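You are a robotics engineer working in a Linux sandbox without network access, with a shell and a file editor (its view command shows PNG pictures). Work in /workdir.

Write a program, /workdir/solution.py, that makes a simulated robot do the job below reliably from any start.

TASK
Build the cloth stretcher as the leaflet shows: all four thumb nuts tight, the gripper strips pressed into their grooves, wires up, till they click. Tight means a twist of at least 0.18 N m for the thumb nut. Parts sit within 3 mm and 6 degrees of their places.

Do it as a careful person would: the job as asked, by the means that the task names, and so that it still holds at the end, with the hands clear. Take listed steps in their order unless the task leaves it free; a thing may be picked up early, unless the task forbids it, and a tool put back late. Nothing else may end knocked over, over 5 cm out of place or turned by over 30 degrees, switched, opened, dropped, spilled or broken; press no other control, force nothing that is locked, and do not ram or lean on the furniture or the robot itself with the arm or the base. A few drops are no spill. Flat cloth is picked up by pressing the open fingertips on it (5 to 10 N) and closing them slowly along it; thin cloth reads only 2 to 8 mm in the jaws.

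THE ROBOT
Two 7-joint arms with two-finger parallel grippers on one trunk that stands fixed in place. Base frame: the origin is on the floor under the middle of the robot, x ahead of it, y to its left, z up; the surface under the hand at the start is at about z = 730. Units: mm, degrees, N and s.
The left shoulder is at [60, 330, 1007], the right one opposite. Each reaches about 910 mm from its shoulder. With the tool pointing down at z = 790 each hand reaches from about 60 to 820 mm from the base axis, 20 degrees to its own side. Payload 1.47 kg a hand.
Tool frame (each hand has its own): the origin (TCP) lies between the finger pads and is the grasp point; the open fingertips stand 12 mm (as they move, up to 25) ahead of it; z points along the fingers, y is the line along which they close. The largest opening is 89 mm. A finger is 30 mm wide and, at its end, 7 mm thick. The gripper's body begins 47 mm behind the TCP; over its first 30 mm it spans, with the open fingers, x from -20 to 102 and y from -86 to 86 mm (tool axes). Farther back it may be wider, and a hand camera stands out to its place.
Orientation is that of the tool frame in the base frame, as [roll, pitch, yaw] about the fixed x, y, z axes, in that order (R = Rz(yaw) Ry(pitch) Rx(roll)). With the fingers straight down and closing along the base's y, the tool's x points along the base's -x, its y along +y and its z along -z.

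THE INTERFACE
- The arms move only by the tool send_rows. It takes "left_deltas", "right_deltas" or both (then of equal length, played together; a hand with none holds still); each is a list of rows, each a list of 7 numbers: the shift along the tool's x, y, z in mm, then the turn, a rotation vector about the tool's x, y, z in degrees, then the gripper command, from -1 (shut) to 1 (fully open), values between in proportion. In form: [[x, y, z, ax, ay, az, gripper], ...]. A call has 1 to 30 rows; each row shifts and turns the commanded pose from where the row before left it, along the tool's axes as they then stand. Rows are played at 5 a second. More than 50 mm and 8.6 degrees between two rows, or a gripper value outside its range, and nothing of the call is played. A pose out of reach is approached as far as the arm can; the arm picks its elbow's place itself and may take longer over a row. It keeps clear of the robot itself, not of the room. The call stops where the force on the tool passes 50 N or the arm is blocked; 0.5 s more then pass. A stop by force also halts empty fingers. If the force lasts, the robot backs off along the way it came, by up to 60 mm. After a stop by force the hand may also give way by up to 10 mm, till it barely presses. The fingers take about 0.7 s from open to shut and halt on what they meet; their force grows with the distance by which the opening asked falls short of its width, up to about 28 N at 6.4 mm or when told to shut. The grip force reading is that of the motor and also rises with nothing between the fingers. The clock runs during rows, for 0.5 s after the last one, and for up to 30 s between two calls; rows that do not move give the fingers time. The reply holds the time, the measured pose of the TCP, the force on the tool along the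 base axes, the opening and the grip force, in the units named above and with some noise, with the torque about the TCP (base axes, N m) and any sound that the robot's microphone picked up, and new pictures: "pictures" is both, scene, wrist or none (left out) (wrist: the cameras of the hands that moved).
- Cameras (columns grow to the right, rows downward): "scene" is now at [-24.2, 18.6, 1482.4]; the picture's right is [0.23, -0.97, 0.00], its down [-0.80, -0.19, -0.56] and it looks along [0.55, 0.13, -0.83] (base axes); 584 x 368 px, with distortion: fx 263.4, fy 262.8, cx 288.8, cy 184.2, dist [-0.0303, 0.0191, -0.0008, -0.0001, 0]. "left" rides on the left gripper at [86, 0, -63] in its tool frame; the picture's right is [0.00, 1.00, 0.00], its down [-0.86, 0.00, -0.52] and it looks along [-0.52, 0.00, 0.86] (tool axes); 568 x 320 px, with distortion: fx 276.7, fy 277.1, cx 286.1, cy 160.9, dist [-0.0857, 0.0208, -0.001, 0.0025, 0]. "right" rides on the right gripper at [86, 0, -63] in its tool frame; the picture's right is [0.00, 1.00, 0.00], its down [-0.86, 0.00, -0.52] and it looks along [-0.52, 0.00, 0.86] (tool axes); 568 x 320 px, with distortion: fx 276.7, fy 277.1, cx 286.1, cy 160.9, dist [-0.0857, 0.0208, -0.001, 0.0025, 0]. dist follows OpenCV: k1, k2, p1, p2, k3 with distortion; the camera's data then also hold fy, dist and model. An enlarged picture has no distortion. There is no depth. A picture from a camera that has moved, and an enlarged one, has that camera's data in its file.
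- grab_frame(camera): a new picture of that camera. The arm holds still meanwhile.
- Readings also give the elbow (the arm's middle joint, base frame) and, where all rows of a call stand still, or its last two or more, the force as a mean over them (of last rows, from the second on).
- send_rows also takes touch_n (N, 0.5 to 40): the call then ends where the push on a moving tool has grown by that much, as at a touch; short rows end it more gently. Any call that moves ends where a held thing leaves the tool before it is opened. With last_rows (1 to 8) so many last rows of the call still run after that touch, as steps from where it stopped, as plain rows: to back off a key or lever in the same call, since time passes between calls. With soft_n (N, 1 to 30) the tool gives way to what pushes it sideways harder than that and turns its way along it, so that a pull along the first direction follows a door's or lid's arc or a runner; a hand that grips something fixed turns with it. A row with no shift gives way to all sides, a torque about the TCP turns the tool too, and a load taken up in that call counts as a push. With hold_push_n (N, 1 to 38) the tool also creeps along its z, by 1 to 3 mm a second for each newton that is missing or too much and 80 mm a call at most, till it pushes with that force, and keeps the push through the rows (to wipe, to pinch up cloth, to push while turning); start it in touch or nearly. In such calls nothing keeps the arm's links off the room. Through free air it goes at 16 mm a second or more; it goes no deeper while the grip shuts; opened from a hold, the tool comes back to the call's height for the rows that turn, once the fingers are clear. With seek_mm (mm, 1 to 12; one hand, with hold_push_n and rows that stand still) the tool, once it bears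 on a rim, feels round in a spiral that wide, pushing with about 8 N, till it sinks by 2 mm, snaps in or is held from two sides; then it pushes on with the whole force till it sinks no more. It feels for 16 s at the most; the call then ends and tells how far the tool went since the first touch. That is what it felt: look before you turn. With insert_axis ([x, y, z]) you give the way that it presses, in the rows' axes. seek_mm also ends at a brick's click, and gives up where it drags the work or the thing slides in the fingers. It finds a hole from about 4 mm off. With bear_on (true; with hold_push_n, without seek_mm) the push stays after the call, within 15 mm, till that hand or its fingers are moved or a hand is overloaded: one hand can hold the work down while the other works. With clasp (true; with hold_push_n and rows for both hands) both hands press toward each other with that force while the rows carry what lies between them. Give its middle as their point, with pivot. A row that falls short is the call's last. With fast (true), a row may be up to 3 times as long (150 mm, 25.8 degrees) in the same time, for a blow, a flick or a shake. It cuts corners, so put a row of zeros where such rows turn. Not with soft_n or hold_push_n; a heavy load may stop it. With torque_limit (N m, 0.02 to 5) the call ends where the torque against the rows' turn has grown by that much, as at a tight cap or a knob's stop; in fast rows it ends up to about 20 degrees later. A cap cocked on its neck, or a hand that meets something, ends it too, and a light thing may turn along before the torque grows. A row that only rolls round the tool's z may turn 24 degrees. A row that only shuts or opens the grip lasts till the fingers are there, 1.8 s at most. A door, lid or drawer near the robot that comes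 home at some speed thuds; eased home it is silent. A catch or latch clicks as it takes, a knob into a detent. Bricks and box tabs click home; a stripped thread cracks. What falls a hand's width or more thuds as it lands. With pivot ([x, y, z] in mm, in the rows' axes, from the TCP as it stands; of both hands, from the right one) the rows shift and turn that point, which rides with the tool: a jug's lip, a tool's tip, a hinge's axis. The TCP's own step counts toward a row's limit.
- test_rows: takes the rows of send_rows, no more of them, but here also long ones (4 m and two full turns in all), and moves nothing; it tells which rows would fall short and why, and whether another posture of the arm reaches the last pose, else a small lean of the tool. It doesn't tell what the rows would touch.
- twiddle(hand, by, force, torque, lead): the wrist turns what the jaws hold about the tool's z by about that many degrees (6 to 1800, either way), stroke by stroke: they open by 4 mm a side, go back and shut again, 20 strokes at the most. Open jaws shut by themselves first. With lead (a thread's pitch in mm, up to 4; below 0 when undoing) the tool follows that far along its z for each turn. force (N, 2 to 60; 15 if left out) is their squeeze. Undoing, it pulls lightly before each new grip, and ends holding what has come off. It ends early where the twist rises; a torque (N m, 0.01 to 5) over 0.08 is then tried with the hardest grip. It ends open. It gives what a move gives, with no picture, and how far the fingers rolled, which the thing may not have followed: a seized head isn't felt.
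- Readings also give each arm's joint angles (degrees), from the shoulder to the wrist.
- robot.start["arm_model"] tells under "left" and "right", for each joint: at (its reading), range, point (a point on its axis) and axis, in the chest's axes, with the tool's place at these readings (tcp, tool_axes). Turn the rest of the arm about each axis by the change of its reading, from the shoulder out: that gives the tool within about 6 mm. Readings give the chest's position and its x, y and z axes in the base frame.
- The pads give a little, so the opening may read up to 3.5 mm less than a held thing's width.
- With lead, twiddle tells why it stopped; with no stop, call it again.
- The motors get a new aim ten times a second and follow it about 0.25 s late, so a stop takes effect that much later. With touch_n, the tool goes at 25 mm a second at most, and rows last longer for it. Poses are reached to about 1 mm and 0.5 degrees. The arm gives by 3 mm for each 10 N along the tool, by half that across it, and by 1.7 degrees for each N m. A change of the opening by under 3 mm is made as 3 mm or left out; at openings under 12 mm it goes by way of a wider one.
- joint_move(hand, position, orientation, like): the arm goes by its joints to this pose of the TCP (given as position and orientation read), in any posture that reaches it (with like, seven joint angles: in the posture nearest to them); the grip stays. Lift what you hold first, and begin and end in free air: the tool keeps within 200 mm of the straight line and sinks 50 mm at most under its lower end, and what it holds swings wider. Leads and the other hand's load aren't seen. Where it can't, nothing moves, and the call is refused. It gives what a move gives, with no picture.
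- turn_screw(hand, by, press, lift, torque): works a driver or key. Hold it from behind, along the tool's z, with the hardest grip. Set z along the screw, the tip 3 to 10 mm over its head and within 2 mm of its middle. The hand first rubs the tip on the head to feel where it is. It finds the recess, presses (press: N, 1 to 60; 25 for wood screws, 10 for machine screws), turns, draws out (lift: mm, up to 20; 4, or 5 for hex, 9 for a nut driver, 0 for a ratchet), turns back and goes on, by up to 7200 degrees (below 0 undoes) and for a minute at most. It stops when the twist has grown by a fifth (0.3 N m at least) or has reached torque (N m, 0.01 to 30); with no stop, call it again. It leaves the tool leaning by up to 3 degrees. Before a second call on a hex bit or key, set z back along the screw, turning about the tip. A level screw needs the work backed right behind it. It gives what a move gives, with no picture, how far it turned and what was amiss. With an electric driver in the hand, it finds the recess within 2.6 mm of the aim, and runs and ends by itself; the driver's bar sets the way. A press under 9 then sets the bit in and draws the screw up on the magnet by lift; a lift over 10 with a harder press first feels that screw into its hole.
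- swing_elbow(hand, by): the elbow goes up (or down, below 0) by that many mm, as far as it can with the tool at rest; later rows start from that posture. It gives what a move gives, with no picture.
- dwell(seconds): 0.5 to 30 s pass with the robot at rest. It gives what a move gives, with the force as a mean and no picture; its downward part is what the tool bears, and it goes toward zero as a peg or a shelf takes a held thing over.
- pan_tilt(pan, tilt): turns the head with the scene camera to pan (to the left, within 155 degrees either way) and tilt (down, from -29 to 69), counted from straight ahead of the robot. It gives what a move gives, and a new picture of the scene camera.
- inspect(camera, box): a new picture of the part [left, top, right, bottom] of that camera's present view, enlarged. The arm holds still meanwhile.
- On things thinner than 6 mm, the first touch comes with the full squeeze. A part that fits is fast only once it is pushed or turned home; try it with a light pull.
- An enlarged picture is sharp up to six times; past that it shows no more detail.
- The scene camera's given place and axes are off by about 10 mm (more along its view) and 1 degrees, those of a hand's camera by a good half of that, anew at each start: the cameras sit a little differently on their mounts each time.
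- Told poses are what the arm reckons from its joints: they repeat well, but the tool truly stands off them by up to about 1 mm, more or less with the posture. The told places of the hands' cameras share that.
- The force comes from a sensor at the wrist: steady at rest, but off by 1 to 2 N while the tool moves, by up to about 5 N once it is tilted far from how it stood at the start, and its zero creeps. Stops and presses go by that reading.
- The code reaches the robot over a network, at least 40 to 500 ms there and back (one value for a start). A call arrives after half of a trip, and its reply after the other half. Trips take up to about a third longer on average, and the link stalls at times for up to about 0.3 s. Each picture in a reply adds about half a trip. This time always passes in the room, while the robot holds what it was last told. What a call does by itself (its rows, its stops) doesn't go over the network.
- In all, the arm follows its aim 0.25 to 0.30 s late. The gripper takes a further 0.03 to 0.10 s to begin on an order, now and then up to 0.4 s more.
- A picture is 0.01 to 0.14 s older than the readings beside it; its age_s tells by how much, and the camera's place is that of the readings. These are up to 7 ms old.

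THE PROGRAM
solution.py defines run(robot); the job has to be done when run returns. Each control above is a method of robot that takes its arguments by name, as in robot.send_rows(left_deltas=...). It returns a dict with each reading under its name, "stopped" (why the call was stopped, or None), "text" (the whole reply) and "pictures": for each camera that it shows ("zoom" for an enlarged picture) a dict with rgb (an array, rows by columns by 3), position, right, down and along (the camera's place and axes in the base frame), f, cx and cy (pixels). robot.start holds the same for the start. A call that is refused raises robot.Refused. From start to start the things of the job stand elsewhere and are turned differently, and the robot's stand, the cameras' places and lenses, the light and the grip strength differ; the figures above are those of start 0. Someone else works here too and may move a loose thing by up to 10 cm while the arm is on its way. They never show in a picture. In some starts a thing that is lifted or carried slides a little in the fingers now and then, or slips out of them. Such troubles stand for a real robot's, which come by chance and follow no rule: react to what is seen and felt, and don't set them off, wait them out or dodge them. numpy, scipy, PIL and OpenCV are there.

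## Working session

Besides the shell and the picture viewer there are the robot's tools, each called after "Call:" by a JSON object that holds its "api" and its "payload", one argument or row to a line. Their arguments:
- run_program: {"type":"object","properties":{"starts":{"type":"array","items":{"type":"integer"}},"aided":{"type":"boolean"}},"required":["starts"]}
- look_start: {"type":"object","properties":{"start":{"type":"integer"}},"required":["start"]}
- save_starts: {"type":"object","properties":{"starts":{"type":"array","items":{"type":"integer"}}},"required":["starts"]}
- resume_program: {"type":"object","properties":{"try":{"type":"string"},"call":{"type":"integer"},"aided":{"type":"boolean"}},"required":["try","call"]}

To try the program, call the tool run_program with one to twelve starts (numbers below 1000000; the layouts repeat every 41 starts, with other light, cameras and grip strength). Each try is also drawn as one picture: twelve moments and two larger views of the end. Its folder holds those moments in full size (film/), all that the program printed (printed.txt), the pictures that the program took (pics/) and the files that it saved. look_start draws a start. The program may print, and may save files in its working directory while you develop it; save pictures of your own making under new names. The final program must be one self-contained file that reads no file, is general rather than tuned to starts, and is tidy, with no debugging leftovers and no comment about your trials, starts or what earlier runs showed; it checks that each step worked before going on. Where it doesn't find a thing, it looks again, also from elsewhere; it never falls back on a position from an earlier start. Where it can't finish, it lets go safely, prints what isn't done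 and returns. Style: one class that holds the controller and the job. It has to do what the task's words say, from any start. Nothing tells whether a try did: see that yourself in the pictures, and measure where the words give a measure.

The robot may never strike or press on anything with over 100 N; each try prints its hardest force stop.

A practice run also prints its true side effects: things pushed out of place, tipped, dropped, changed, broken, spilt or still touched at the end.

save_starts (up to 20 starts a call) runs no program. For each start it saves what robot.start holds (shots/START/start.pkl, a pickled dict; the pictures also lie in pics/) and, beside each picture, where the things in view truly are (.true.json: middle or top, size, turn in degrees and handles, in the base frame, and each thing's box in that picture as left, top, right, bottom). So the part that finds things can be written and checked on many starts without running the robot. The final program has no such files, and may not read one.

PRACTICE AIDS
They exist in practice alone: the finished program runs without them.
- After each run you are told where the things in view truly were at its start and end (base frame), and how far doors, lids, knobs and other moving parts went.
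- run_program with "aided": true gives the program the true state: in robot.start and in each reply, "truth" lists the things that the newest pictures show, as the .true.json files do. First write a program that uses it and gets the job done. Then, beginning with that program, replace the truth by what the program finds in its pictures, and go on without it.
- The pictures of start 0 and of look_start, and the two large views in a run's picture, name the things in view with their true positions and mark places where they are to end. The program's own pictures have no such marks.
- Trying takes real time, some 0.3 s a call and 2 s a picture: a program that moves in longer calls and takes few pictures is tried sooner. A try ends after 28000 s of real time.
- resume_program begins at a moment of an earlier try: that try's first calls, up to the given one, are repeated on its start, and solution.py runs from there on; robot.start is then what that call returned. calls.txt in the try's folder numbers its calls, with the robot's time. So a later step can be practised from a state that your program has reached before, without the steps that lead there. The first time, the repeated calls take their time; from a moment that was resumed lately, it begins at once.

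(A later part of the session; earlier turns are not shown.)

```bash
cd /workdir && cat src/20_see.py
```

```text
    # ------------------------------------------------------------ taking pictures

    def snap(self, camera, box=None, station=None):
        """A view: a picture with the poses of the hands. Views from one stand share a station."""
        if box is None:
            picture = self.call('grab_frame', camera=camera)['pictures'][camera]
        else:
            picture = self.call('inspect', camera=camera, box=[int(round(edge)) for edge in box])['pictures']['zoom']
        tools = {hand: self.tool(hand) for hand in HANDS}
        stand = told_camera(picture)
        if camera in HANDS:
            self.told_mount.setdefault(camera, inverse(tools[camera]) @ stand)
            stand = tools[camera] = stand @ inverse(self.told_mount[camera])
        else:
            self.scene_pose = stand
        limbs = [pair for hand in HANDS if hand != camera for pair in self.limbs(hand)]
        return Record(picture=picture, camera=camera, stand=stand, tools=tools, limbs=limbs, cache={},
                      widths={hand: self.width(hand) for hand in HANDS}, station=station or Record(pose=np.eye(4), kind='error'))

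    def limbs(self, hand):
        """The forearm and the upper arm, as they may hide things."""
        elbow = self.elbow(hand, None)
        links = limb(apply(self.tool(hand), (0, 0, -WRIST_BACK)), elbow), limb(elbow, self.shoulder[hand])
        return [(where, spans + [[-25], [25]]) for where, spans in links]

    def lens(self, camera):
        """A camera's pose on its hand, as told and then corrected."""
        return self.told_mount[camera] @ self.mount[camera].pose

    def camera_of(self, view, steady=False):
        """The camera's pose; steady leaves out the arm's error, which a held part shares."""
        return view.stand @ (np.eye(4) if steady else view.station.pose) @ self.lens(view.camera)

    def zoom_on(self, camera, points, margin=8., station=None, most=6.):
        """An enlarged view of the place of these points, or None if they are out of sight."""
        lens = self.robot.start['pictures'][camera]
        height, width = lens['rgb'].shape[:2]
        pose = (self.tool(camera) if camera in HANDS else self.scene_pose) @ self.lens(camera)
        local = apply(inverse(pose), np.reshape(points, (-1, 3)))
        pixels = project(lens, local)
        seen = within(lens, pixels, -60)
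        if not within(lens, pixels).any():
            return None
        room = margin * lens['f'] / local[seen, 2].min()
        low, high = np.maximum(pixels[seen].min(0) - room, 0), np.minimum(pixels[seen].max(0) + room, (width, height))
        size = np.array([width, height]) * min(1, max(1 / most, *(high - low) / (width, height)))
        corner = np.clip((low + high - size) / 2, 0, (width, height) - size)
        return self.snap(camera, np.r_[corner, corner + size], station)

    def tiles(self, camera):
        """The camera's whole view as four enlarged pictures."""
        height, width = self.robot.start['pictures'][camera]['rgb'].shape[:2]
        station = Record(pose=np.eye(4), kind='error')
        return [self.snap(camera, np.array([x, y, x + .53, y + .53]) * (width, height, width, height), station)
                for x in (0, .47) for y in (0, .47)]

    @staticmethod
    def about(toward):
        """Directions to look from, each with a cost for straying from this one."""
        return [(aim, angle_between(aim, toward) / 12) for aim in (unit(toward), *SIGHT_LINES)]

    def viewpoint(self, hand, target, distance, aims, twist=None, across=None, beside=()):
        """The best pose from which the hand's camera sees the target, from one of the aims (direction, cost)."""
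        mount, now = self.lens(hand), self.polar(hand, self.tool(hand))
        bearing = heading(target - self.shoulder[hand])
        options = []
        for (aim, cost), roll in itertools.product(aims, range(-150, 151, 15)):
            axes = swing(-UP, -aim) @ turn(z=bearing + roll - 90) @ FINGERS_DOWN
            pose = frame(axes[:3, :3], target + distance * aim) @ inverse(mount)
            polar = self.polar(hand, pose)
            cost += self.strain(hand, pose) + ((lean / 34) ** 4 if (lean := norm(polar[3:5])) < 52 else np.inf)
            cost += abs(polar[5] - now[5]) / 150 if twist is None else abs(polar[5] - twist) / 20
            if across is not None:
                cost += 3 * (1 - (axes[:3, 0] @ across) ** 2)
            options.append((cost, len(options), pose, aim))
        room = self.obstacles(extra=beside or self.whole_arm(OTHER[hand], self.rest_pose(OTHER[hand]), 10))
        for cost, _, pose, aim in sorted(options):
            if cost < np.inf and self.clearance(hand, pose, room) > 25:
                return Record(pose=pose, cost=cost, hand=hand, aim=aim)
        return Record(pose=None, cost=np.inf, hand=hand, aim=UP)

    def best_viewpoint(self, *wishes, **options):
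        return min((self.viewpoint(hand, *wishes, **options) for hand in HANDS), key=lambda stand: stand.cost)

    # ------------------------------------------------------------ fitting models to pictures

    def visible(self, view, part, others):
        """The part's edge points and tangents that show in the view, in the robot's frame."""
        pose = self.pose_of(part, view.tools)
        camera = self.camera_of(view, part.carrier == view.camera)
        points, tangents = outline(part.shape, apply(inverse(pose), camera[:3, 3]))
        points, tangents = apply(pose, points), tangents @ pose[:3, :3].T
        solids = [(self.pose_of(other, view.tools), other.shape.solid if other is part else other.shape.bulk) for other in others]
        keep = self.in_sight(view, camera, points, solids) & (abs((unit(points - camera[:3, 3]) * tangents).sum(1)) < .97)
        return points[keep], tangents[keep], camera

    @staticmethod
    def in_sight(view, camera, points, solids):
        """Which points show in the view, past these solids and the arms."""
        keep = within(view.picture, project(view.picture, apply(inverse(camera), points)), 4)
        hands = [(view.tools[hand], gripper_boxes(view.widths[hand])[:8 if hand == view.camera else 13] + [[-1.5, 0, -1], [1.5, 0, 1.5]])
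                 for hand in HANDS]
        if keep.any():
            keep[keep] = ~hidden(points[keep], camera[:3, 3], placed(*solids, *hands, *view.limbs))
        return keep

    def bystanders(self, parts):
        """These parts and the known ones near enough to hide them."""
        return parts + [other for other in self.parts if not any(other is part for part in parts) and other.sure
                        and (other.carrier in HANDS or any(apart(self.pose_of(other), self.pose_of(part))[0] < 300 for part in parts))]

    def fit(self, views, parts, free, reaches=(5, 3, 1.8, 1, .7)):
        """Moves the free frames, given as (frame, six sigmas), till the parts' edges lie on those in the views.

        Returns the share of each part's visible edge points that found an edge, and their number.
        """
        others = self.bystanders(parts)
        slots = {id(thing): 6 * k for k, (thing, _) in enumerate(free)}
        sigma = np.concatenate([np.array(s, float) for _, s in free] + [[]])
        moved = np.concatenate([np.r_[thing.pose[:3, 3], rotation_of(thing.pose)] * (thing.kind == 'error') for thing, _ in free] + [[]])
        for reach in reaches:
            tracks = [self.track(view, part, others, reach, slots) for view in views for part in parts]
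            tracks = [track for track in tracks if track]
            step = np.zeros(len(sigma))
            for narrow in (.7, .45, .3):
                normal, pull = np.diag(sigma ** -2.), -moved / sigma ** 2
                for track in tracks:
                    miss = track.offsets - (track.jacobian @ step[track.columns])[:, None]
                    spread = max(narrow * reach * track.scale, .8)
                    likely = np.minimum(track.strengths, .08) ** .7 * np.exp(-.5 * (miss / spread) ** 2)
                    pick = np.arange(len(miss)), likely.argmax(1)
                    track.miss, track.strength = miss[pick], track.strengths[pick]
                    weight = np.clip(track.strength / .03 - .15, 0, 1) / (1 + (2 * track.miss / spread) ** 2) ** 2
                    weight = weight / (.8 + .3 * track.scale + .3 * spread) ** 2
                    weighted = track.jacobian.T * weight
                    normal[np.ix_(track.columns, track.columns)] += weighted @ track.jacobian
                    pull[track.columns] += weighted @ track.offsets[pick]
                step = np.linalg.solve(normal, pull) if len(sigma) else step
            moved += step
            for thing, _ in free:
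                thing.pose = nudged(thing.pose, step[slots[id(thing)]:][:6])
        results = []
        for part in parts:
            hits = np.concatenate([np.clip(t.strength / .015 - .4, 0, 1) * (abs(t.miss) < .7 + .35 * t.scale)
                                   for t in tracks if t.part is part] + [[]])
            results.append(Record(share=hits.sum() / max(len(hits), 1), count=len(hits), evidence=(hits - .4).sum()))
        return results

    def search(self, views, part, axes, sigma):
        """Tries many steps of a part, of about sigma along and round these axes, and takes the best by edges and colour."""
        basis = np.kron(np.eye(2), axes) * sigma
        others, reach = self.bystanders([part]), 2 * max(sigma[:3]) + 3
        tracks = [track for view in views if (track := self.track(view, part, others, reach, {id(part): 0}))]
        borders = [self.colour_border(track) for track in tracks]
        chance, best = np.random.default_rng(0), np.zeros((1, 6))
        for spread, blur in ((1, 3), (.4, 1.8), (.2, 1.2), (.1, .8)):
            steps = np.repeat(best, 1200 // len(best), 0)
            steps = np.r_[best, steps + spread * chance.standard_normal(steps.shape)]
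            score = -(steps ** 2).sum(1) * (1 + .005 * sum(len(track.strengths) for track in tracks))
            for track, border in zip(tracks, borders):
                width = max(blur * track.scale / track.pitch, 1)
                edges = cv2.GaussianBlur(ramp(track.strengths, .005, .07) ** .7, (0, 1), width, borderType=cv2.BORDER_CONSTANT)
                profile = (np.tanh(2.5 * width * edges) + 1.5 * border).astype(np.float32)
                across = np.float32(track.jacobian @ basis / track.pitch) @ np.float32(steps.T) + (profile.shape[1] - 1) / 2
                down = np.repeat(np.arange(len(profile), dtype=np.float32)[:, None], len(steps), 1)
                score += cv2.remap(profile, across, down, cv2.INTER_LINEAR).sum(0)
            best = steps[np.argsort(-score)[:30]]
        part.pose = nudged(part.pose, basis @ best[0])
        return score.max() / max(1, sum(len(track.strengths) for track in tracks))

    def colour_border(self, track):
        """How well the part's colour ends at each offset from the points of its silhouette."""
        view, part, count = track.view, track.part, track.strengths.shape[1]
        mask = silhouette(view.picture, track.camera, placed((self.pose_of(part, view.tools), part.shape.solid)))
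        before, after = (np.float32(sample(mask, (track.pixels + s * 3 * track.scale * track.normals)[:, None])) for s in (-1, 1))
        line = track.pixels[:, None] + track.pitch * (np.arange(count) - (count - 1) / 2)[:, None] * track.normals[:, None]
        half = int(5 * track.scale / track.pitch) + 1
        colour = sample(self.colours(view)[part.shape.colour], line)
        return (before - after) * cv2.filter2D(colour, -1, np.r_[np.ones(half), 0, -np.ones(half)][None] / half, borderType=cv2.BORDER_REPLICATE)

    def track(self, view, part, others, reach, slots):
        """The picture's edges near a part's edge points, and how those points move with the free frames."""
        points, tangents, camera = self.visible(view, part, others)
        if len(points) < 3:
            return None
        local = apply(inverse(camera), points)
        pixels = project(view.picture, local)
        slopes = np.stack([project(view.picture, local + .1 * axis) - pixels for axis in camera[:3, :3]], 2) * 10
        normals = unit((slopes @ tangents[..., None])[..., 0])[:, ::-1] * (1, -1)
        gradient = (normals[:, None] @ slopes)[:, 0]
        scale = view.picture['f'] / np.median(local[:, 2])
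        offsets, strengths, pitch = edges_near(view, pixels, normals, max(3., 1.3 * reach * scale))
        pose, own = self.pose_of(part, view.tools), part.carrier == view.camera
        chain = [(part, pose, 1), (self.mount[view.camera], camera, -1)]
        if not own:
            chain.append((view.station, view.stand @ view.station.pose, -1))
        if part.carrier == 'base':
            chain.append((self.base, self.base.pose, 1))
        columns, blocks = [], [np.zeros((len(points), 0))]
        for thing, where, sign in chain:
            if id(thing) in slots:
                axes = where[:3, :3] @ thing.pose[:3, :3].T
                columns += range(slots[id(thing)], slots[id(thing)] + 6)
                blocks += [sign * gradient @ axes, sign * np.radians(np.cross(points - where[:3, 3], gradient) @ axes)]
        return Record(part=part, view=view, camera=camera, pixels=pixels, normals=normals, offsets=offsets, strengths=strengths,
                      scale=scale, pitch=pitch, columns=np.array(columns, int), jacobian=np.concatenate(blocks, axis=1))

    @staticmethod
    def stations(views, sigma=(.4, .4, .4, .05, .05, .05), but_last=True):
        """The arm's small errors at each stand, as free frames; the last stand is the reference."""
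        found = list({id(view.station): view.station for view in views}.values())
        return [(station, sigma) for station in (found[:-1] if but_last else found)]

    @staticmethod
    def new_part(kind, pose):
        return Record(kind=kind, shape=SHAPES[kind], pose=pose, carrier=None, sure=False, fast=False, place=None, score=1.)
```

```bash
cd /workdir && cat src/30_find.py
```

```text
    # ------------------------------------------------------------ finding things

    def colours(self, view):
        """How much each pixel looks like each colour of the kit, from 0 to 1."""
        if 'colours' not in view.cache:
            smooth = cv2.GaussianBlur(view.picture['rgb'].astype(np.float32), (0, 0), .9)
            log, glare = np.log(smooth + 3), ramp(smooth[..., 0], 205, 250)
            if view.camera not in self.white:
                neutral = log[(np.ptp(log, axis=2) < .3) & (log[..., 1] >= np.percentile(log[..., 1], 60))]
                self.white[view.camera] = np.median(neutral - neutral[:, 1:2], axis=0)
            red, light, blue = cv2.split(log - self.white[view.camera] * (1 - glare[..., None]))
            red, warm = red - light, red - blue
            mat = warm < -.4
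            light = light - (np.median(light[mat]) + .72 if mat.mean() > .05 else np.percentile(light, 80))
            reddish = ramp(red - .52 * warm, -.012, .012)
            view.cache['colours'] = {
                'pale': ramp(warm + .16 * glare, .2, .28) * ramp(red - .33 * warm + .05 * glare, -.085, -.045) * (1 - reddish),
                'brown': ramp(red, .07, .15) * reddish * ramp(light, .45, .15),
                'black': ramp(light, -.1, -.7) * ramp(warm, -.3, -.2) * ramp(warm, .3, .2),
                'grey': ramp(warm, -.2, -.05) * ramp(warm, .4, .3) * (.2 + ramp(warm, -.05, .25) + 1.3 * ramp(light, .1, -.9)),
                'blue': ramp(warm, -.2, -.35), 'wood': ramp(warm, .1, .4), 'vivid': ramp(red, .6, .8)}
        return view.cache['colours']

    def overhead(self, views, colour, cells, height, masked=()):
        """A map of one colour at a height above the table, each cell from the view that has it most centrally."""
        points = np.dstack([cells, np.full(cells.shape[:2], self.table + height)])
        result, nearest = np.zeros(cells.shape[:2], np.float32), np.full(cells.shape[:2], 1.)
        for view in views:
            camera = self.camera_of(view)
            pixels = project(view.picture, apply(inverse(camera), points))
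            off_centre = abs(2 * pixels / view.picture['rgb'].shape[1::-1] - 1).max(2)
            hands = [(view.tools[hand], gripper_boxes(view.widths[hand]) + [[-5], [5]]) for hand in HANDS]
            free = 1 - silhouette(view.picture, camera, placed(*hands, *masked))
            result = np.where(off_centre < nearest, sample(self.colours(view)[colour] * free, pixels), result)
            nearest = np.minimum(nearest, off_centre)
        return result

    def sightings(self, views, kind, middle, span, count, masked=()):
        """Likely poses of a kind of part within span (x, y) of middle, by colour and size, the best first."""
        shape = SHAPES[kind]
        pitch = 4 if kind == 'base' else 2
        x, y = (np.arange(c - s, c + s, pitch) for c, s in zip(middle, span))
        cells = np.dstack(np.meshgrid(x, y))
        low, high = (self.overhead(views, shape.colour, cells, 5 + share * shape.size[2], masked) for share in (.25, .9))
        match, headings = bar_matches((np.minimum(low, high) * 2 + low + high) / 4, shape.size[0] - 4, shape.size[1] - 3, pitch)
        found = []
        while len(found) < count and match.max() > .2:
            cell = np.unravel_index(match.argmax(), match.shape)
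            pose = shift(*cells[cell], self.table + 6) @ turn(z=headings[cell])
            found.append(Spot(pose, match[cell]))
            offset = abs((cells - cells[cell]) @ pose[:2, :2])
            match[(offset < (.6 * shape.size[0], 9 if kind == 'cheek' else .6 * shape.size[1] + 4)).all(2)] = 0
        return found

    def votes(self, views, kind, points):
        """From how many stands a patch of this kind's colour and size, and of no known part, shows at each point."""
        shape, stands = SHAPES[kind], {}
        alike = [(self.pose_of(part), part.shape.bulk + [[-1], [1]]) for part in self.parts if part.shape.colour == shape.colour]
        for view in views:
            camera = self.camera_of(view)
            local = apply(inverse(camera), points)
            pixels, scale = project(view.picture, local), view.picture['f'] / max(np.median(local[..., 2]), 150)
            hands = [(view.tools[hand], gripper_boxes(view.widths[hand]) + [[-5], [5]]) for hand in HANDS]
            colour = self.colours(view)[shape.colour].clip(0, 1) * (1 - silhouette(view.picture, camera, placed(*hands, *alike)))
            small, large = (cv2.morphologyEx(colour, cv2.MORPH_OPEN, np.ones((int(size * scale) | 1,) * 2)) for size in (7, 1.6 * shape.size[1:].max()))
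            vote = sample(cv2.GaussianBlur(small - large, (0, 0), 4 * scale), pixels) * within(view.picture, pixels)
            stands[id(view.station)] = np.maximum(stands.get(id(view.station), 0), vote)
        return sum(stands.values())

    def triangulate(self, views, kind, middle, span, count):
        """Likely poses of a kind of part at any height and slope, from views from several stands."""
        if len({id(view.station) for view in views}) < 2:
            return []
        half, chance, found = (kind != 'nut') * (SHAPES[kind].size[0] / 2 - 4), np.random.default_rng(0), []
        x, y = (np.arange(c - s, c + s, 4.) for c, s in zip(middle, span))
        cells = np.stack(np.meshgrid(x, y, self.table + np.arange(6, 140, 4)), -1).reshape(len(y), -1, 3)
        likely = cells.reshape(-1, 3)[np.argsort(-self.votes(views, kind, cells).ravel())[:1500]]
        middles, others = likely[chance.integers(len(likely), size=(2, 20000))]
        ways = unit(others - middles + 1e-3)
        middles += ways * chance.uniform(-.5, .5, (len(ways), 1)) * half
        lines = middles[:, None] + np.linspace(-half, half, 16)[:, None] * ways[:, None]
        match = self.votes(views, kind, lines).mean(1)
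        while len(found) < count and match.max() > .5:
            best = match.argmax()
            pose = shift(*middles[best]) @ turn(z=heading(ways[best])) @ turn(y=-np.degrees(np.arcsin(ways[best, 2])) * (half > 0))
            found.append(Spot(pose, min(match[best] / 3, 1), aloft=True))
            match[np.linalg.norm(middles - middles[best], axis=1) < 25 + half / 2] = 0
        return found

    def ground(self, point):
        """The height of the base, the mat or the table under a point."""
        return self.table + max((height for thing, height in ((self.mat, 8), (self.base, 26))
                                 if (abs(apply(inverse(thing.pose), point)[:2]) < thing.shape.size[:2] / 2).all()), default=0)

    def rested(self, kind, spot, roll):
        """A part at a spot, rolled about its length; on the ground unless the spot is aloft."""
        part = self.new_part(kind, spot.pose @ turn(x=roll) @ shift(*-SHAPES[kind].middle))
        if not spot.aloft:
            part.pose[2, 3] += self.ground(spot.pose[:3, 3]) - lowest(part.pose, part.shape.bulk)
        return part

    def tint(self, views, part):
        """How far the part's place in the views has the part's colour."""
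        values, others = [], self.bystanders([part])[1:]
        for view in views:
            camera, points = self.camera_of(view), apply(self.pose_of(part, view.tools), part.shape.filling)
            colour = sample(self.colours(view)[part.shape.colour], project(view.picture, apply(inverse(camera), points[None])))[0]
            values += list(colour[self.in_sight(view, camera, points, [(self.pose_of(other, view.tools), other.shape.solid) for other in others])])
        return float(np.clip(values, 0, 1).mean()) if values else 0.

    def showing(self, views, point, room):
        """The views that may show something within room of the point."""
        local = [apply(inverse(self.camera_of(view)), point) for view in views]
        return [view for view, p in zip(views, local)
                if within(view.picture, project(view.picture, p), -room * view.picture['f'] / max(p[2], 1))]

    def candidates(self, views, kind, spots, rolls, flat=False):
        """Parts fitted at each spot in each roll, with scores from 0 to 1."""
        found = []
        for spot, roll in itertools.product(spots, rolls):
            part = self.rested(kind, spot, roll)
            near = self.showing(views, spot.pose[:3, 3], part.shape.size[0] / 2)
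            sigma = (4, 4, 3, 14, 14, 1) if kind == 'nut' else (11 if kind == 'strip' else 6, 4, 2.5, 5, 2, 2)
            part.likeness = self.search(near, part, spot.pose[:3, :3], (4, .6, .5, .1, .1, 1) if flat else sigma)
            part.fit = self.fit(near, [part], [(part, (1, 1, .7, .1, .1, 1) if flat else (3, 3, 2, 6, 6, 3))],
                                (1.2, 1) if flat else (2.5, 1.8, 1.2, 1))[0]
            part.tint, part.match = self.tint(near, part), spot.match
            part.score = min(part.fit.share * (1.25 if kind == 'nut' else 1), 1) * ramp(part.tint, .2, .65) * ramp(part.fit.count, 10, 30)
            found.append(part)
        return found

    def find_leaflet(self, view):
        """Finds the leaflet behind the mat by the pattern of its drawings, as something to keep clear of."""
        wood = cv2.GaussianBlur(self.colours(view)['wood'], (0, 0), 2.5)
        x, y = np.meshgrid(np.arange(120, 380, 3.), np.arange(-200, 200, 3.))
        feet = apply(self.mat.pose, np.c_[x.ravel(), y.ravel(), 0 * x.ravel()])
        options = []
        for angle in range(-30, 31, 2):
            axes = (self.mat.pose @ turn(z=angle))[:3, :3]
            drawn, blank = (sample(wood, project(view.picture, apply(inverse(self.camera_of(view)), feet[:, None] + spots @ axes.T)))
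                            for spots in (DRAWN, BLANK))
            match = drawn.mean(1) - blank.mean(1)
            options.append((match.max(), angle, frame(axes, feet[match.argmax()])))
        match, _, pose = max(options)
        return Record(pose=pose, boxes=LEAFLET) if match > .15 else None

    def lock_on(self, views, error):
        """Finds the base in views from one stand and sets an error frame of theirs so that it shows in its known place."""
        base, known, stand = self.base, self.base.pose, views[0].stand
        spots = self.sightings(views, 'base', known[:2, 3], (230, 230), 1)
        if not spots:
            raise Trouble('the base is not in sight')
        start = shift(*(spots[0].pose - known)[:2, 3]) @ known
        sight, options = start[:3, 3] - self.camera_of(views[0])[:3, 3], []
        for depth in (-.025, 0, .025):
            base.pose = shift(*depth * sight) @ start
            self.search(views, base, swing(UP, sight)[:3, :3], (3, 3, 6, .7, .7, 1))
            result = self.fit(views, [base], [(base, (5, 5, 8, 1, 1, 1))], (3, 2, 1.3, 1))[0]
            options.append((result.evidence, depth, base.pose))
        base.pose = known
        error.pose = inverse(stand) @ known @ inverse(max(options)[2]) @ stand @ error.pose
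        return max(options)[0]

    def scene_views(self):
        """The table in enlarged pictures from the head."""
        middle, station = self.base.pose[:3, 3], Record(pose=np.eye(4), kind='error')
        return [view for x, y in itertools.product((-110, 200), (-520, -200, 120, 440))
                if (view := self.zoom_on('scene', middle + [(x + a, y + b, 0) for a in (-160, 160) for b in (-165, 165)], station=station))]

    def find_parts(self, views, kinds, middle, span, least=.45):
        """Adds the loose parts that the views show, as many of each kind as are missing."""
        for kind in kinds:
            missing = len(PLACES[kind]) - sum(part.kind == kind for part in self.parts)
            masked = [(self.pose_of(part), part.shape.solid) for part in self.parts if part.carrier not in HANDS]
            masked += [(f.pose, f.boxes) for f in self.fixtures if f.boxes is LEAFLET]
            spots = self.sightings(views, kind, middle, span, missing + (10 if kind in ('strip', 'cheek') else 4), masked)
            spots += [Spot(self.mat.pose @ shift(0, y)) for y in STANDS if kind == 'cheek']
            found = self.candidates(views, kind, spots, (0, 90, 25, -25) if kind == 'strip' else (0,))
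            found += [self.identify(views, kind, spot) for spot in self.triangulate(views, kind, middle, span, missing + 2)]
            found = [part for part in found if self.noted(self.mirages, kind, part.pose) < 2
                     and inside(apply(inverse(self.mat.pose) @ part.pose, [part.shape.middle]), TABLE_TOP)]
            for part in sorted(found, key=lambda part: -part.score - (part.match if kind == 'nut' else 0)):
                if missing and part.score > least and gap(placed((part.pose, part.shape.solid)), placed(*masked)) > -5:
                    self.parts.append(part)
                    masked.append((part.pose, part.shape.solid))
                    missing -= 1

    @staticmethod
    def noted(notes, kind, pose):
        """How many of the notes (kind, point) are about this kind of part at this spot."""
        return sum(other == kind and norm(pose[:2, 3] - point[:2]) < 15 for other, point in notes)

    def find_clutter(self, views):
        """Small things of a strong colour that do not belong to the kit, as something to keep clear of."""
        cells = np.dstack(np.meshgrid(np.arange(-200, 380, 3.), np.arange(-760, 620, 3.))) + self.mat.pose[:2, 3]
        masked = [(self.pose_of(part), part.shape.bulk + [[-6], [6]]) for part in self.parts if part.carrier not in HANDS]
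        vivid = self.overhead(views, 'vivid', cells, 20, masked + [(f.pose, f.boxes) for f in self.fixtures])
        _, _, stats, middles = cv2.connectedComponentsWithStats((vivid > .5).astype(np.uint8))
        return [Record(pose=shift(*cells[int(row), int(column)], self.table), boxes=boxes((-22, 22, -22, 22, 0, 46)))
                for (_, _, width, height, area), (column, row) in zip(stats, middles) if area > 35 and 6 < min(width, height) <= max(width, height) < 24]

    def find_seated(self, views):
        """Counts in the parts of the present step that show in their places without being known there."""
        for kind in [kind for kind in PLACES if self.open_places(kind)][:1]:
            for place in self.open_places(kind):
                part = self.new_part(kind, place @ shift(z=4 if kind == 'nut' else 0))
                part.carrier, part.place = 'base', place
                near = self.showing(views, self.pose_of(part)[:3, 3], part.shape.size[0] / 2)
                result = self.fit(near, [part], [(part, (.5, .5, 2 if kind == 'nut' else .5, .2, .2, .2))], (2.5, 1.6, 1))[0]
                self.note('seated?', kind, result, self.tint(near, part))
                if result.share > .7 and self.tint(near, part) > .5 and self.noted(self.mirages, kind, self.pose_of(part)) < 2:
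                    part.sure = True
                    self.parts.append(part)

    def take_stock(self, wide, views):
        """Finds the mat, the leaflet, clutter and all loose parts in pictures from the head."""
        self.parts = [part for part in self.parts if part is self.base or part.carrier]
        self.fixtures = [Record(pose=self.mat.pose, boxes=np.r_[self.mat.shape.solid, CHEEK_STANDS])]
        self.fixtures += filter(None, [self.find_leaflet(wide)])
        self.find_seated(views)
        self.find_parts(views, self.unseen(), self.mat.pose[:2, 3] + (80, -50), (300, 630))
        self.fixtures += self.find_clutter(views)
        self.sweep()

    def speckle(self, views, part, roll):
        """How speckled one long face of a strip looks, or None if no view shows that face."""
        pose = part.pose @ shift(*part.shape.middle) @ turn(x=roll)
        face = np.dstack(np.meshgrid(np.arange(-62, 62, .3), np.arange(-4.5, 4.5, .3), 8 if roll % 180 else 6.5))
        values = []
        for view in views:
            camera = self.camera_of(view)
            if unit(camera[:3, 3] - pose[:3, 3]) @ pose[:3, 2] > .35:
                pixels = project(view.picture, apply(inverse(camera) @ pose, face))
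                light = np.log(sample(view.picture['rgb'][..., 1].astype(np.float32), pixels) + 10)
                shown = within(view.picture, pixels).all(0)
                if shown.sum() > 100:
                    speckle = (cv2.blur(light, (3, 3)) - cv2.blur(light, (11, 3)))[:, shown]
                    values.append(float(np.median([piece.std(1) for piece in np.array_split(speckle, 8, axis=1)])))
        return max(values, default=None)

    def level(self, part):
        """Lays a nearly level part flat if it cannot be leaning on the mat's edge; tells whether it did."""
        middle, axis = apply(part.pose, part.shape.middle), abs(part.pose[2, :3]).argmax()
        up = part.pose[:3, axis] * np.sign(part.pose[2, axis])
        clear = gap(placed((part.pose, part.shape.bulk)), placed((self.mat.pose, self.mat.shape.solid))) > 1
        if angle_between(up, UP) > 14 or not (clear or self.ground(middle) > self.table) or (part.kind == 'nut' and axis != 2):
            return False
        pose = shift(*middle) @ swing(up, UP) @ shift(*-middle) @ part.pose
        drop = lowest(pose, part.shape.bulk) - self.ground(middle)
        if abs(drop) < 5:
            part.pose = shift(z=-drop) @ pose
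        return abs(drop) < 5

    def identify(self, views, kind, spot):
        """The part at a spot, in the rest pose that fits the views best."""
        if kind == 'nut':
            spot = spot._replace(pose=frame(self.mat.pose[:3, :3], spot.pose[:3, 3]))
            poses = [(0, 0), (0, 180), *itertools.product(range(0, 360, 90), (28, 55)), *itertools.product(range(0, 360, 30), [90])]
        else:
            poses = [(0, roll) for roll in ((0, 30, -30, 90) if kind == 'strip' else (0, 30, -30, 90, -90, 180))]
        return self.best_try(views, kind, [(spot._replace(pose=spot.pose @ turn(z=yaw)), roll) for yaw, roll in poses])

    def best_try(self, views, kind, guesses):
        return max((self.try_pose(views, kind, *guess) for guess in guesses), key=lambda part: part.rank)

    def pin_down(self, views, rough):
        """The part at or about a rough pose, on the ground or on other things."""
        def level_spot(part):
            return shift(*apply(part.pose, part.shape.middle)) @ turn(z=heading(part.pose[:3, 0]))

        kind, spot = rough.kind, level_spot(rough)
        part = self.identify(views, kind, Spot(spot))
        if part.fit.share < (.72 if kind == 'nut' else .8) or part.tint < .6:
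            if kind == 'nut':
                further = [(Spot(shift(x, y) @ spot), roll) for x in (-12, 0, 12) for y in (-12, 0, 12) for roll in (0, 180)]
            else:
                further = [(Spot(spot @ shift(x, y) @ turn(z=yaw)), 0)
                           for x in (-55, -28, 0, 28, 55) for y in (-9, 0, 9) for yaw in (-13, -6, 0, 6, 13)]
            lead = self.best_try(views, kind, further)
            spots = [Spot(level_spot(lead)), Spot(rough.pose @ shift(*rough.shape.middle), aloft=True)]
            spots += self.triangulate(views, kind, spot[:2, 3], [rough.shape.size[0] / 2 + 50] * 2, 2)
            flat = self.best_try(views, kind, [(Spot(level_spot(lead) @ shift(0, y)), roll, True) for y in np.arange(-6, 7, 1.5) for roll in (0, 90)])
            part = max(part, lead, flat, *[self.identify(views, kind, spot) for spot in spots], key=lambda part: part.rank)
        sigma = (2, 2, .7, .05, .05, 2) if self.level(part) else (2, 2, 2, 4, 4, 2)
        part.fit = self.fit(views, [part], [(part, sigma), *self.stations(views)], (1.5, 1, .7, .7))[0]
        return part

    def try_pose(self, views, kind, spot, roll, flat=False):
        """A part fitted from this spot and roll, with its rank among such tries. A strip's wires tell its upper side."""
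        part = self.candidates(views, kind, [spot], [roll], flat)[0]
        sunk = -gap(placed((part.pose, part.shape.solid)), self.obstacles(self.loose()))
        part.rank = (part.fit.share + part.likeness / 2) * ramp(part.tint, .2, .5) - ramp(sunk, 2.5, 12)
        if kind == 'strip':
            upper, left, lower, right = (self.speckle(views, part, face) for face in (0, 90, 180, 270))
            if (lower or 0) > WIRY or (upper is not None and upper < WIRY):
                part.pose = part.pose @ shift(z=part.shape.size[2]) @ turn(x=180)
            part.rank -= .3 * (max(left or 0, right or 0) > WIRY) + .1 * (part.pose[2, 2] < -.5)
        return part

    def calibrate(self):
        """Finds the base, then corrects the mounts of all three cameras on it."""
        for pan in (0, 35, -35):
            self.call('pan_tilt', pan=pan, tilt=52)
            wide = self.snap('scene')
            spots = self.sightings([wide], 'base', (550, 0), (450, 750), 1)
            if spots and spots[0].match > .5:
                break
        else:
            raise Trouble('the base is not in sight')
        base = self.base = self.new_part('base', shift(z=2) @ spots[0].pose)
        base.sure, self.parts = True, [base]
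        close, options = [self.zoom_on('scene', corners(base), 30)], []
        for yaw in wrap(heading(base.pose[:3, 0]) + np.array([0, 90]), 180):
            base.pose = shift(*base.pose[:3, 3]) @ turn(z=yaw)
            options.append((self.lock_on(close, Record(pose=np.eye(4))), yaw))
        base.pose = shift(*base.pose[:3, 3]) @ turn(z=max(options)[1])
        views = []
        for hand in HANDS:
            self.colours(self.snap(hand))
            for twist, tilt in ((-130, 31), (-45, 0), (45, 31), (130, 0)):
                middle = base.pose[:3, 3]
                toward = (turn(z=heading(middle - self.shoulder[hand]) + twist * SIDE[hand]) @ turn(y=tilt))[:3, 2]
                self.travel(hand, self.viewpoint(hand, middle, 380, self.about(toward), twist * SIDE[hand]).pose)
                views.append(self.zoom_on(hand, corners(base), 40))
                self.lock_on(views[-1:], views[-1].station)
            self.park(hand)
        free = [(base, (30, 30, 3, .2, .2, 5)), *[(self.mount[hand], (6, 6, 9, .6, .6, .6)) for hand in HANDS]]
        if self.fit(views, [base], free + self.stations(views, but_last=False), (2, 1.5, 1, .7, .7))[0].share < .75:
            raise Trouble('the cameras do not agree on the base')
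        base.pose = shift(*base.pose[:3, 3]) @ turn(z=heading(base.pose[:3, 0]))
        self.table = base.pose[2, 3] - 8
        views, error = self.scene_views(), (self.mount['scene'], (10, 10, 15, 1, 1, 1))
        self.lock_on(views, self.mount['scene'])
        self.fit(views, [base], [error], (2, 1.3))
        self.find_mat(views)
        self.fit(views, [base, self.mat], [error, (self.mat, (5, 5, .2, .02, .02, 1))], (3, 2.5, 2, 1.5, 1))
        self.take_stock(self.snap('scene'), views)

    def find_mat(self, views):
        cells = np.dstack(np.meshgrid(np.arange(-300, 300, 3.), np.arange(-600, 600, 3.))) + self.base.pose[:2, 3]
        blue = cv2.morphologyEx(np.uint8(self.overhead(views, 'blue', cells, 8) > .5), cv2.MORPH_OPEN, np.ones((5, 5)))
        if blue.sum() < 3000:
            raise Trouble('the mat is not in sight')
        middle, size, angle = cv2.minAreaRect(np.float32(cells[blue > 0]))
        self.mat = self.new_part('mat', shift(*middle, self.table) @ turn(z=wrap(angle + 90 * (size[0] > size[1]), 180)))
        self.search(views, self.mat, np.eye(3), (4, 4, .1, .01, .01, .4))

    def survey(self):
        """Looks over the whole table anew, with the arms out of the way."""
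        for hand in HANDS:
            self.park(hand)
        views = self.scene_views()
        self.locate_base(views, [(self.base, (3, 3, .3, .02, .02, 1))])
        self.take_stock(self.snap('scene'), views)

    def built(self):
        return [part for part in self.parts if part is self.base or part.carrier == 'base']

    def locate_base(self, views, frames, without=None):
        """Fits the base with all that is on it; if it has been moved, looks for it further afield."""
        base, before, options = self.base, self.base.pose, []
        for sigma in (0, 4, 8):
            base.pose = before
            for spot in self.sightings(views, 'base', before[:2, 3], (260, 260), 1) if sigma == 8 else ():
                yaw = wrap(heading(spot.pose[:3, 0]) - heading(before[:3, 0]), 90)
                base.pose = shift(*(spot.pose - before)[:2, 3]) @ before @ turn(z=yaw)
            if sigma:
                self.search(views, base, np.eye(3), (sigma, sigma, .3, .02, .02, sigma / 3))
            results = self.fit(views, [part for part in self.built() if part is not without], frames, (4, 2.5, 1.5, 1))
            overall = sum(result.share * result.count for result in results) / max(1, sum(result.count for result in results))
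            options.append((max(overall, results[0].share - .1), sigma, base.pose))
            if options[-1][0] > .7:
                return
        share, _, base.pose = max(options)
        if share < .5:
            base.pose = before
            raise Trouble('the base does not show where it was')

    def unseen(self):
        """The kinds of which not all parts are accounted for."""
        return [kind for kind in SEARCH_ORDER if sum(part.kind == kind for part in self.parts) < len(PLACES[kind])]

    def sweep(self):
        """Looks for missing parts with the hand cameras, from above and aslant: about the stretcher first, then all over the table."""
        stations = [apply(self.mat.pose, (x, y, 0)) for y in (-320, 300, -30, -600, 520) for x in (-110, 170)]
        for middle in [self.base.pose[:3, 3] + 40 * UP] + stations:
            views = []
            for toward in ((0, 0, 1), (0, .7, 1), (-.7, 0, 1), (0, -.7, 1)) if self.unseen() else ():
                stand = self.best_viewpoint(middle, 400, self.about(np.array(toward)), across=self.mat.pose[:3, 1])
                if stand.cost < np.inf:
                    self.park(OTHER[stand.hand])
                    self.travel(stand.hand, stand.pose, optional=True)
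                    views += [self.snap(stand.hand)] if views else self.tiles(stand.hand)
            known = len(self.parts)
            self.find_parts(views, self.unseen() if views else (), middle[:2], (230, 260))
            for part in self.parts[known:]:
                with contextlib.suppress(Trouble):
                    self.examine(part)

    def loose(self, kind=None):
        return [part for part in self.parts if part is not self.base and not part.carrier and kind in (None, part.kind)]

    def examine(self, rough, again=True):
        """Looks closely at a loose part from above and aslant, again if it turns up elsewhere; returns it as it truly lies."""
        kind, middle, along = rough.kind, apply(rough.pose, rough.shape.middle), rough.pose[:3, 0]
        distance, across = (200, None) if kind == 'nut' else (280, along)
        marks, solids = apply(rough.pose, rough.shape.filling[:30]), self.obstacles(self.loose())
        aims = [(aim, 6 * hidden(marks, middle + distance * aim, solids).mean()) for aim in apply(turn(z=heading(along)), SIGHT_LINES)]
        above = self.best_viewpoint(middle, distance, [(aim, cost + angle_between(aim, UP) / 12) for aim, cost in aims], across=across)
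        parallax = [norm(aim - above.aim if kind == 'nut' else np.cross(aim - above.aim, along)) for aim, _ in aims]
        aims = [(aim, cost + 4 * ramp(step, .65, 0)) for (aim, cost), step in zip(aims, parallax)]
        hand, views = above.hand, []
        self.park(OTHER[hand])
        for stand in above, self.viewpoint(hand, middle, distance, aims, across=across):
            self.travel(hand, stand.pose)
            views.append(self.zoom_on(hand, corners(rough), 20 if (again and rough.score > .8) or kind == 'nut' else 60))
        self.parts = [part for part in self.parts if part is not rough]
        part = self.pin_down(views, rough)
        if part.fit.share < .55 or part.tint < .35 or part.fit.count < 40:
            self.mirages.append((kind, middle))
            raise Trouble(f'no {kind} lies where one was seen')
        part.sure = True
        self.parts.append(part)
        return self.examine(part, False) if again and norm(apply(part.pose, part.shape.middle) - middle) > 15 else part
```

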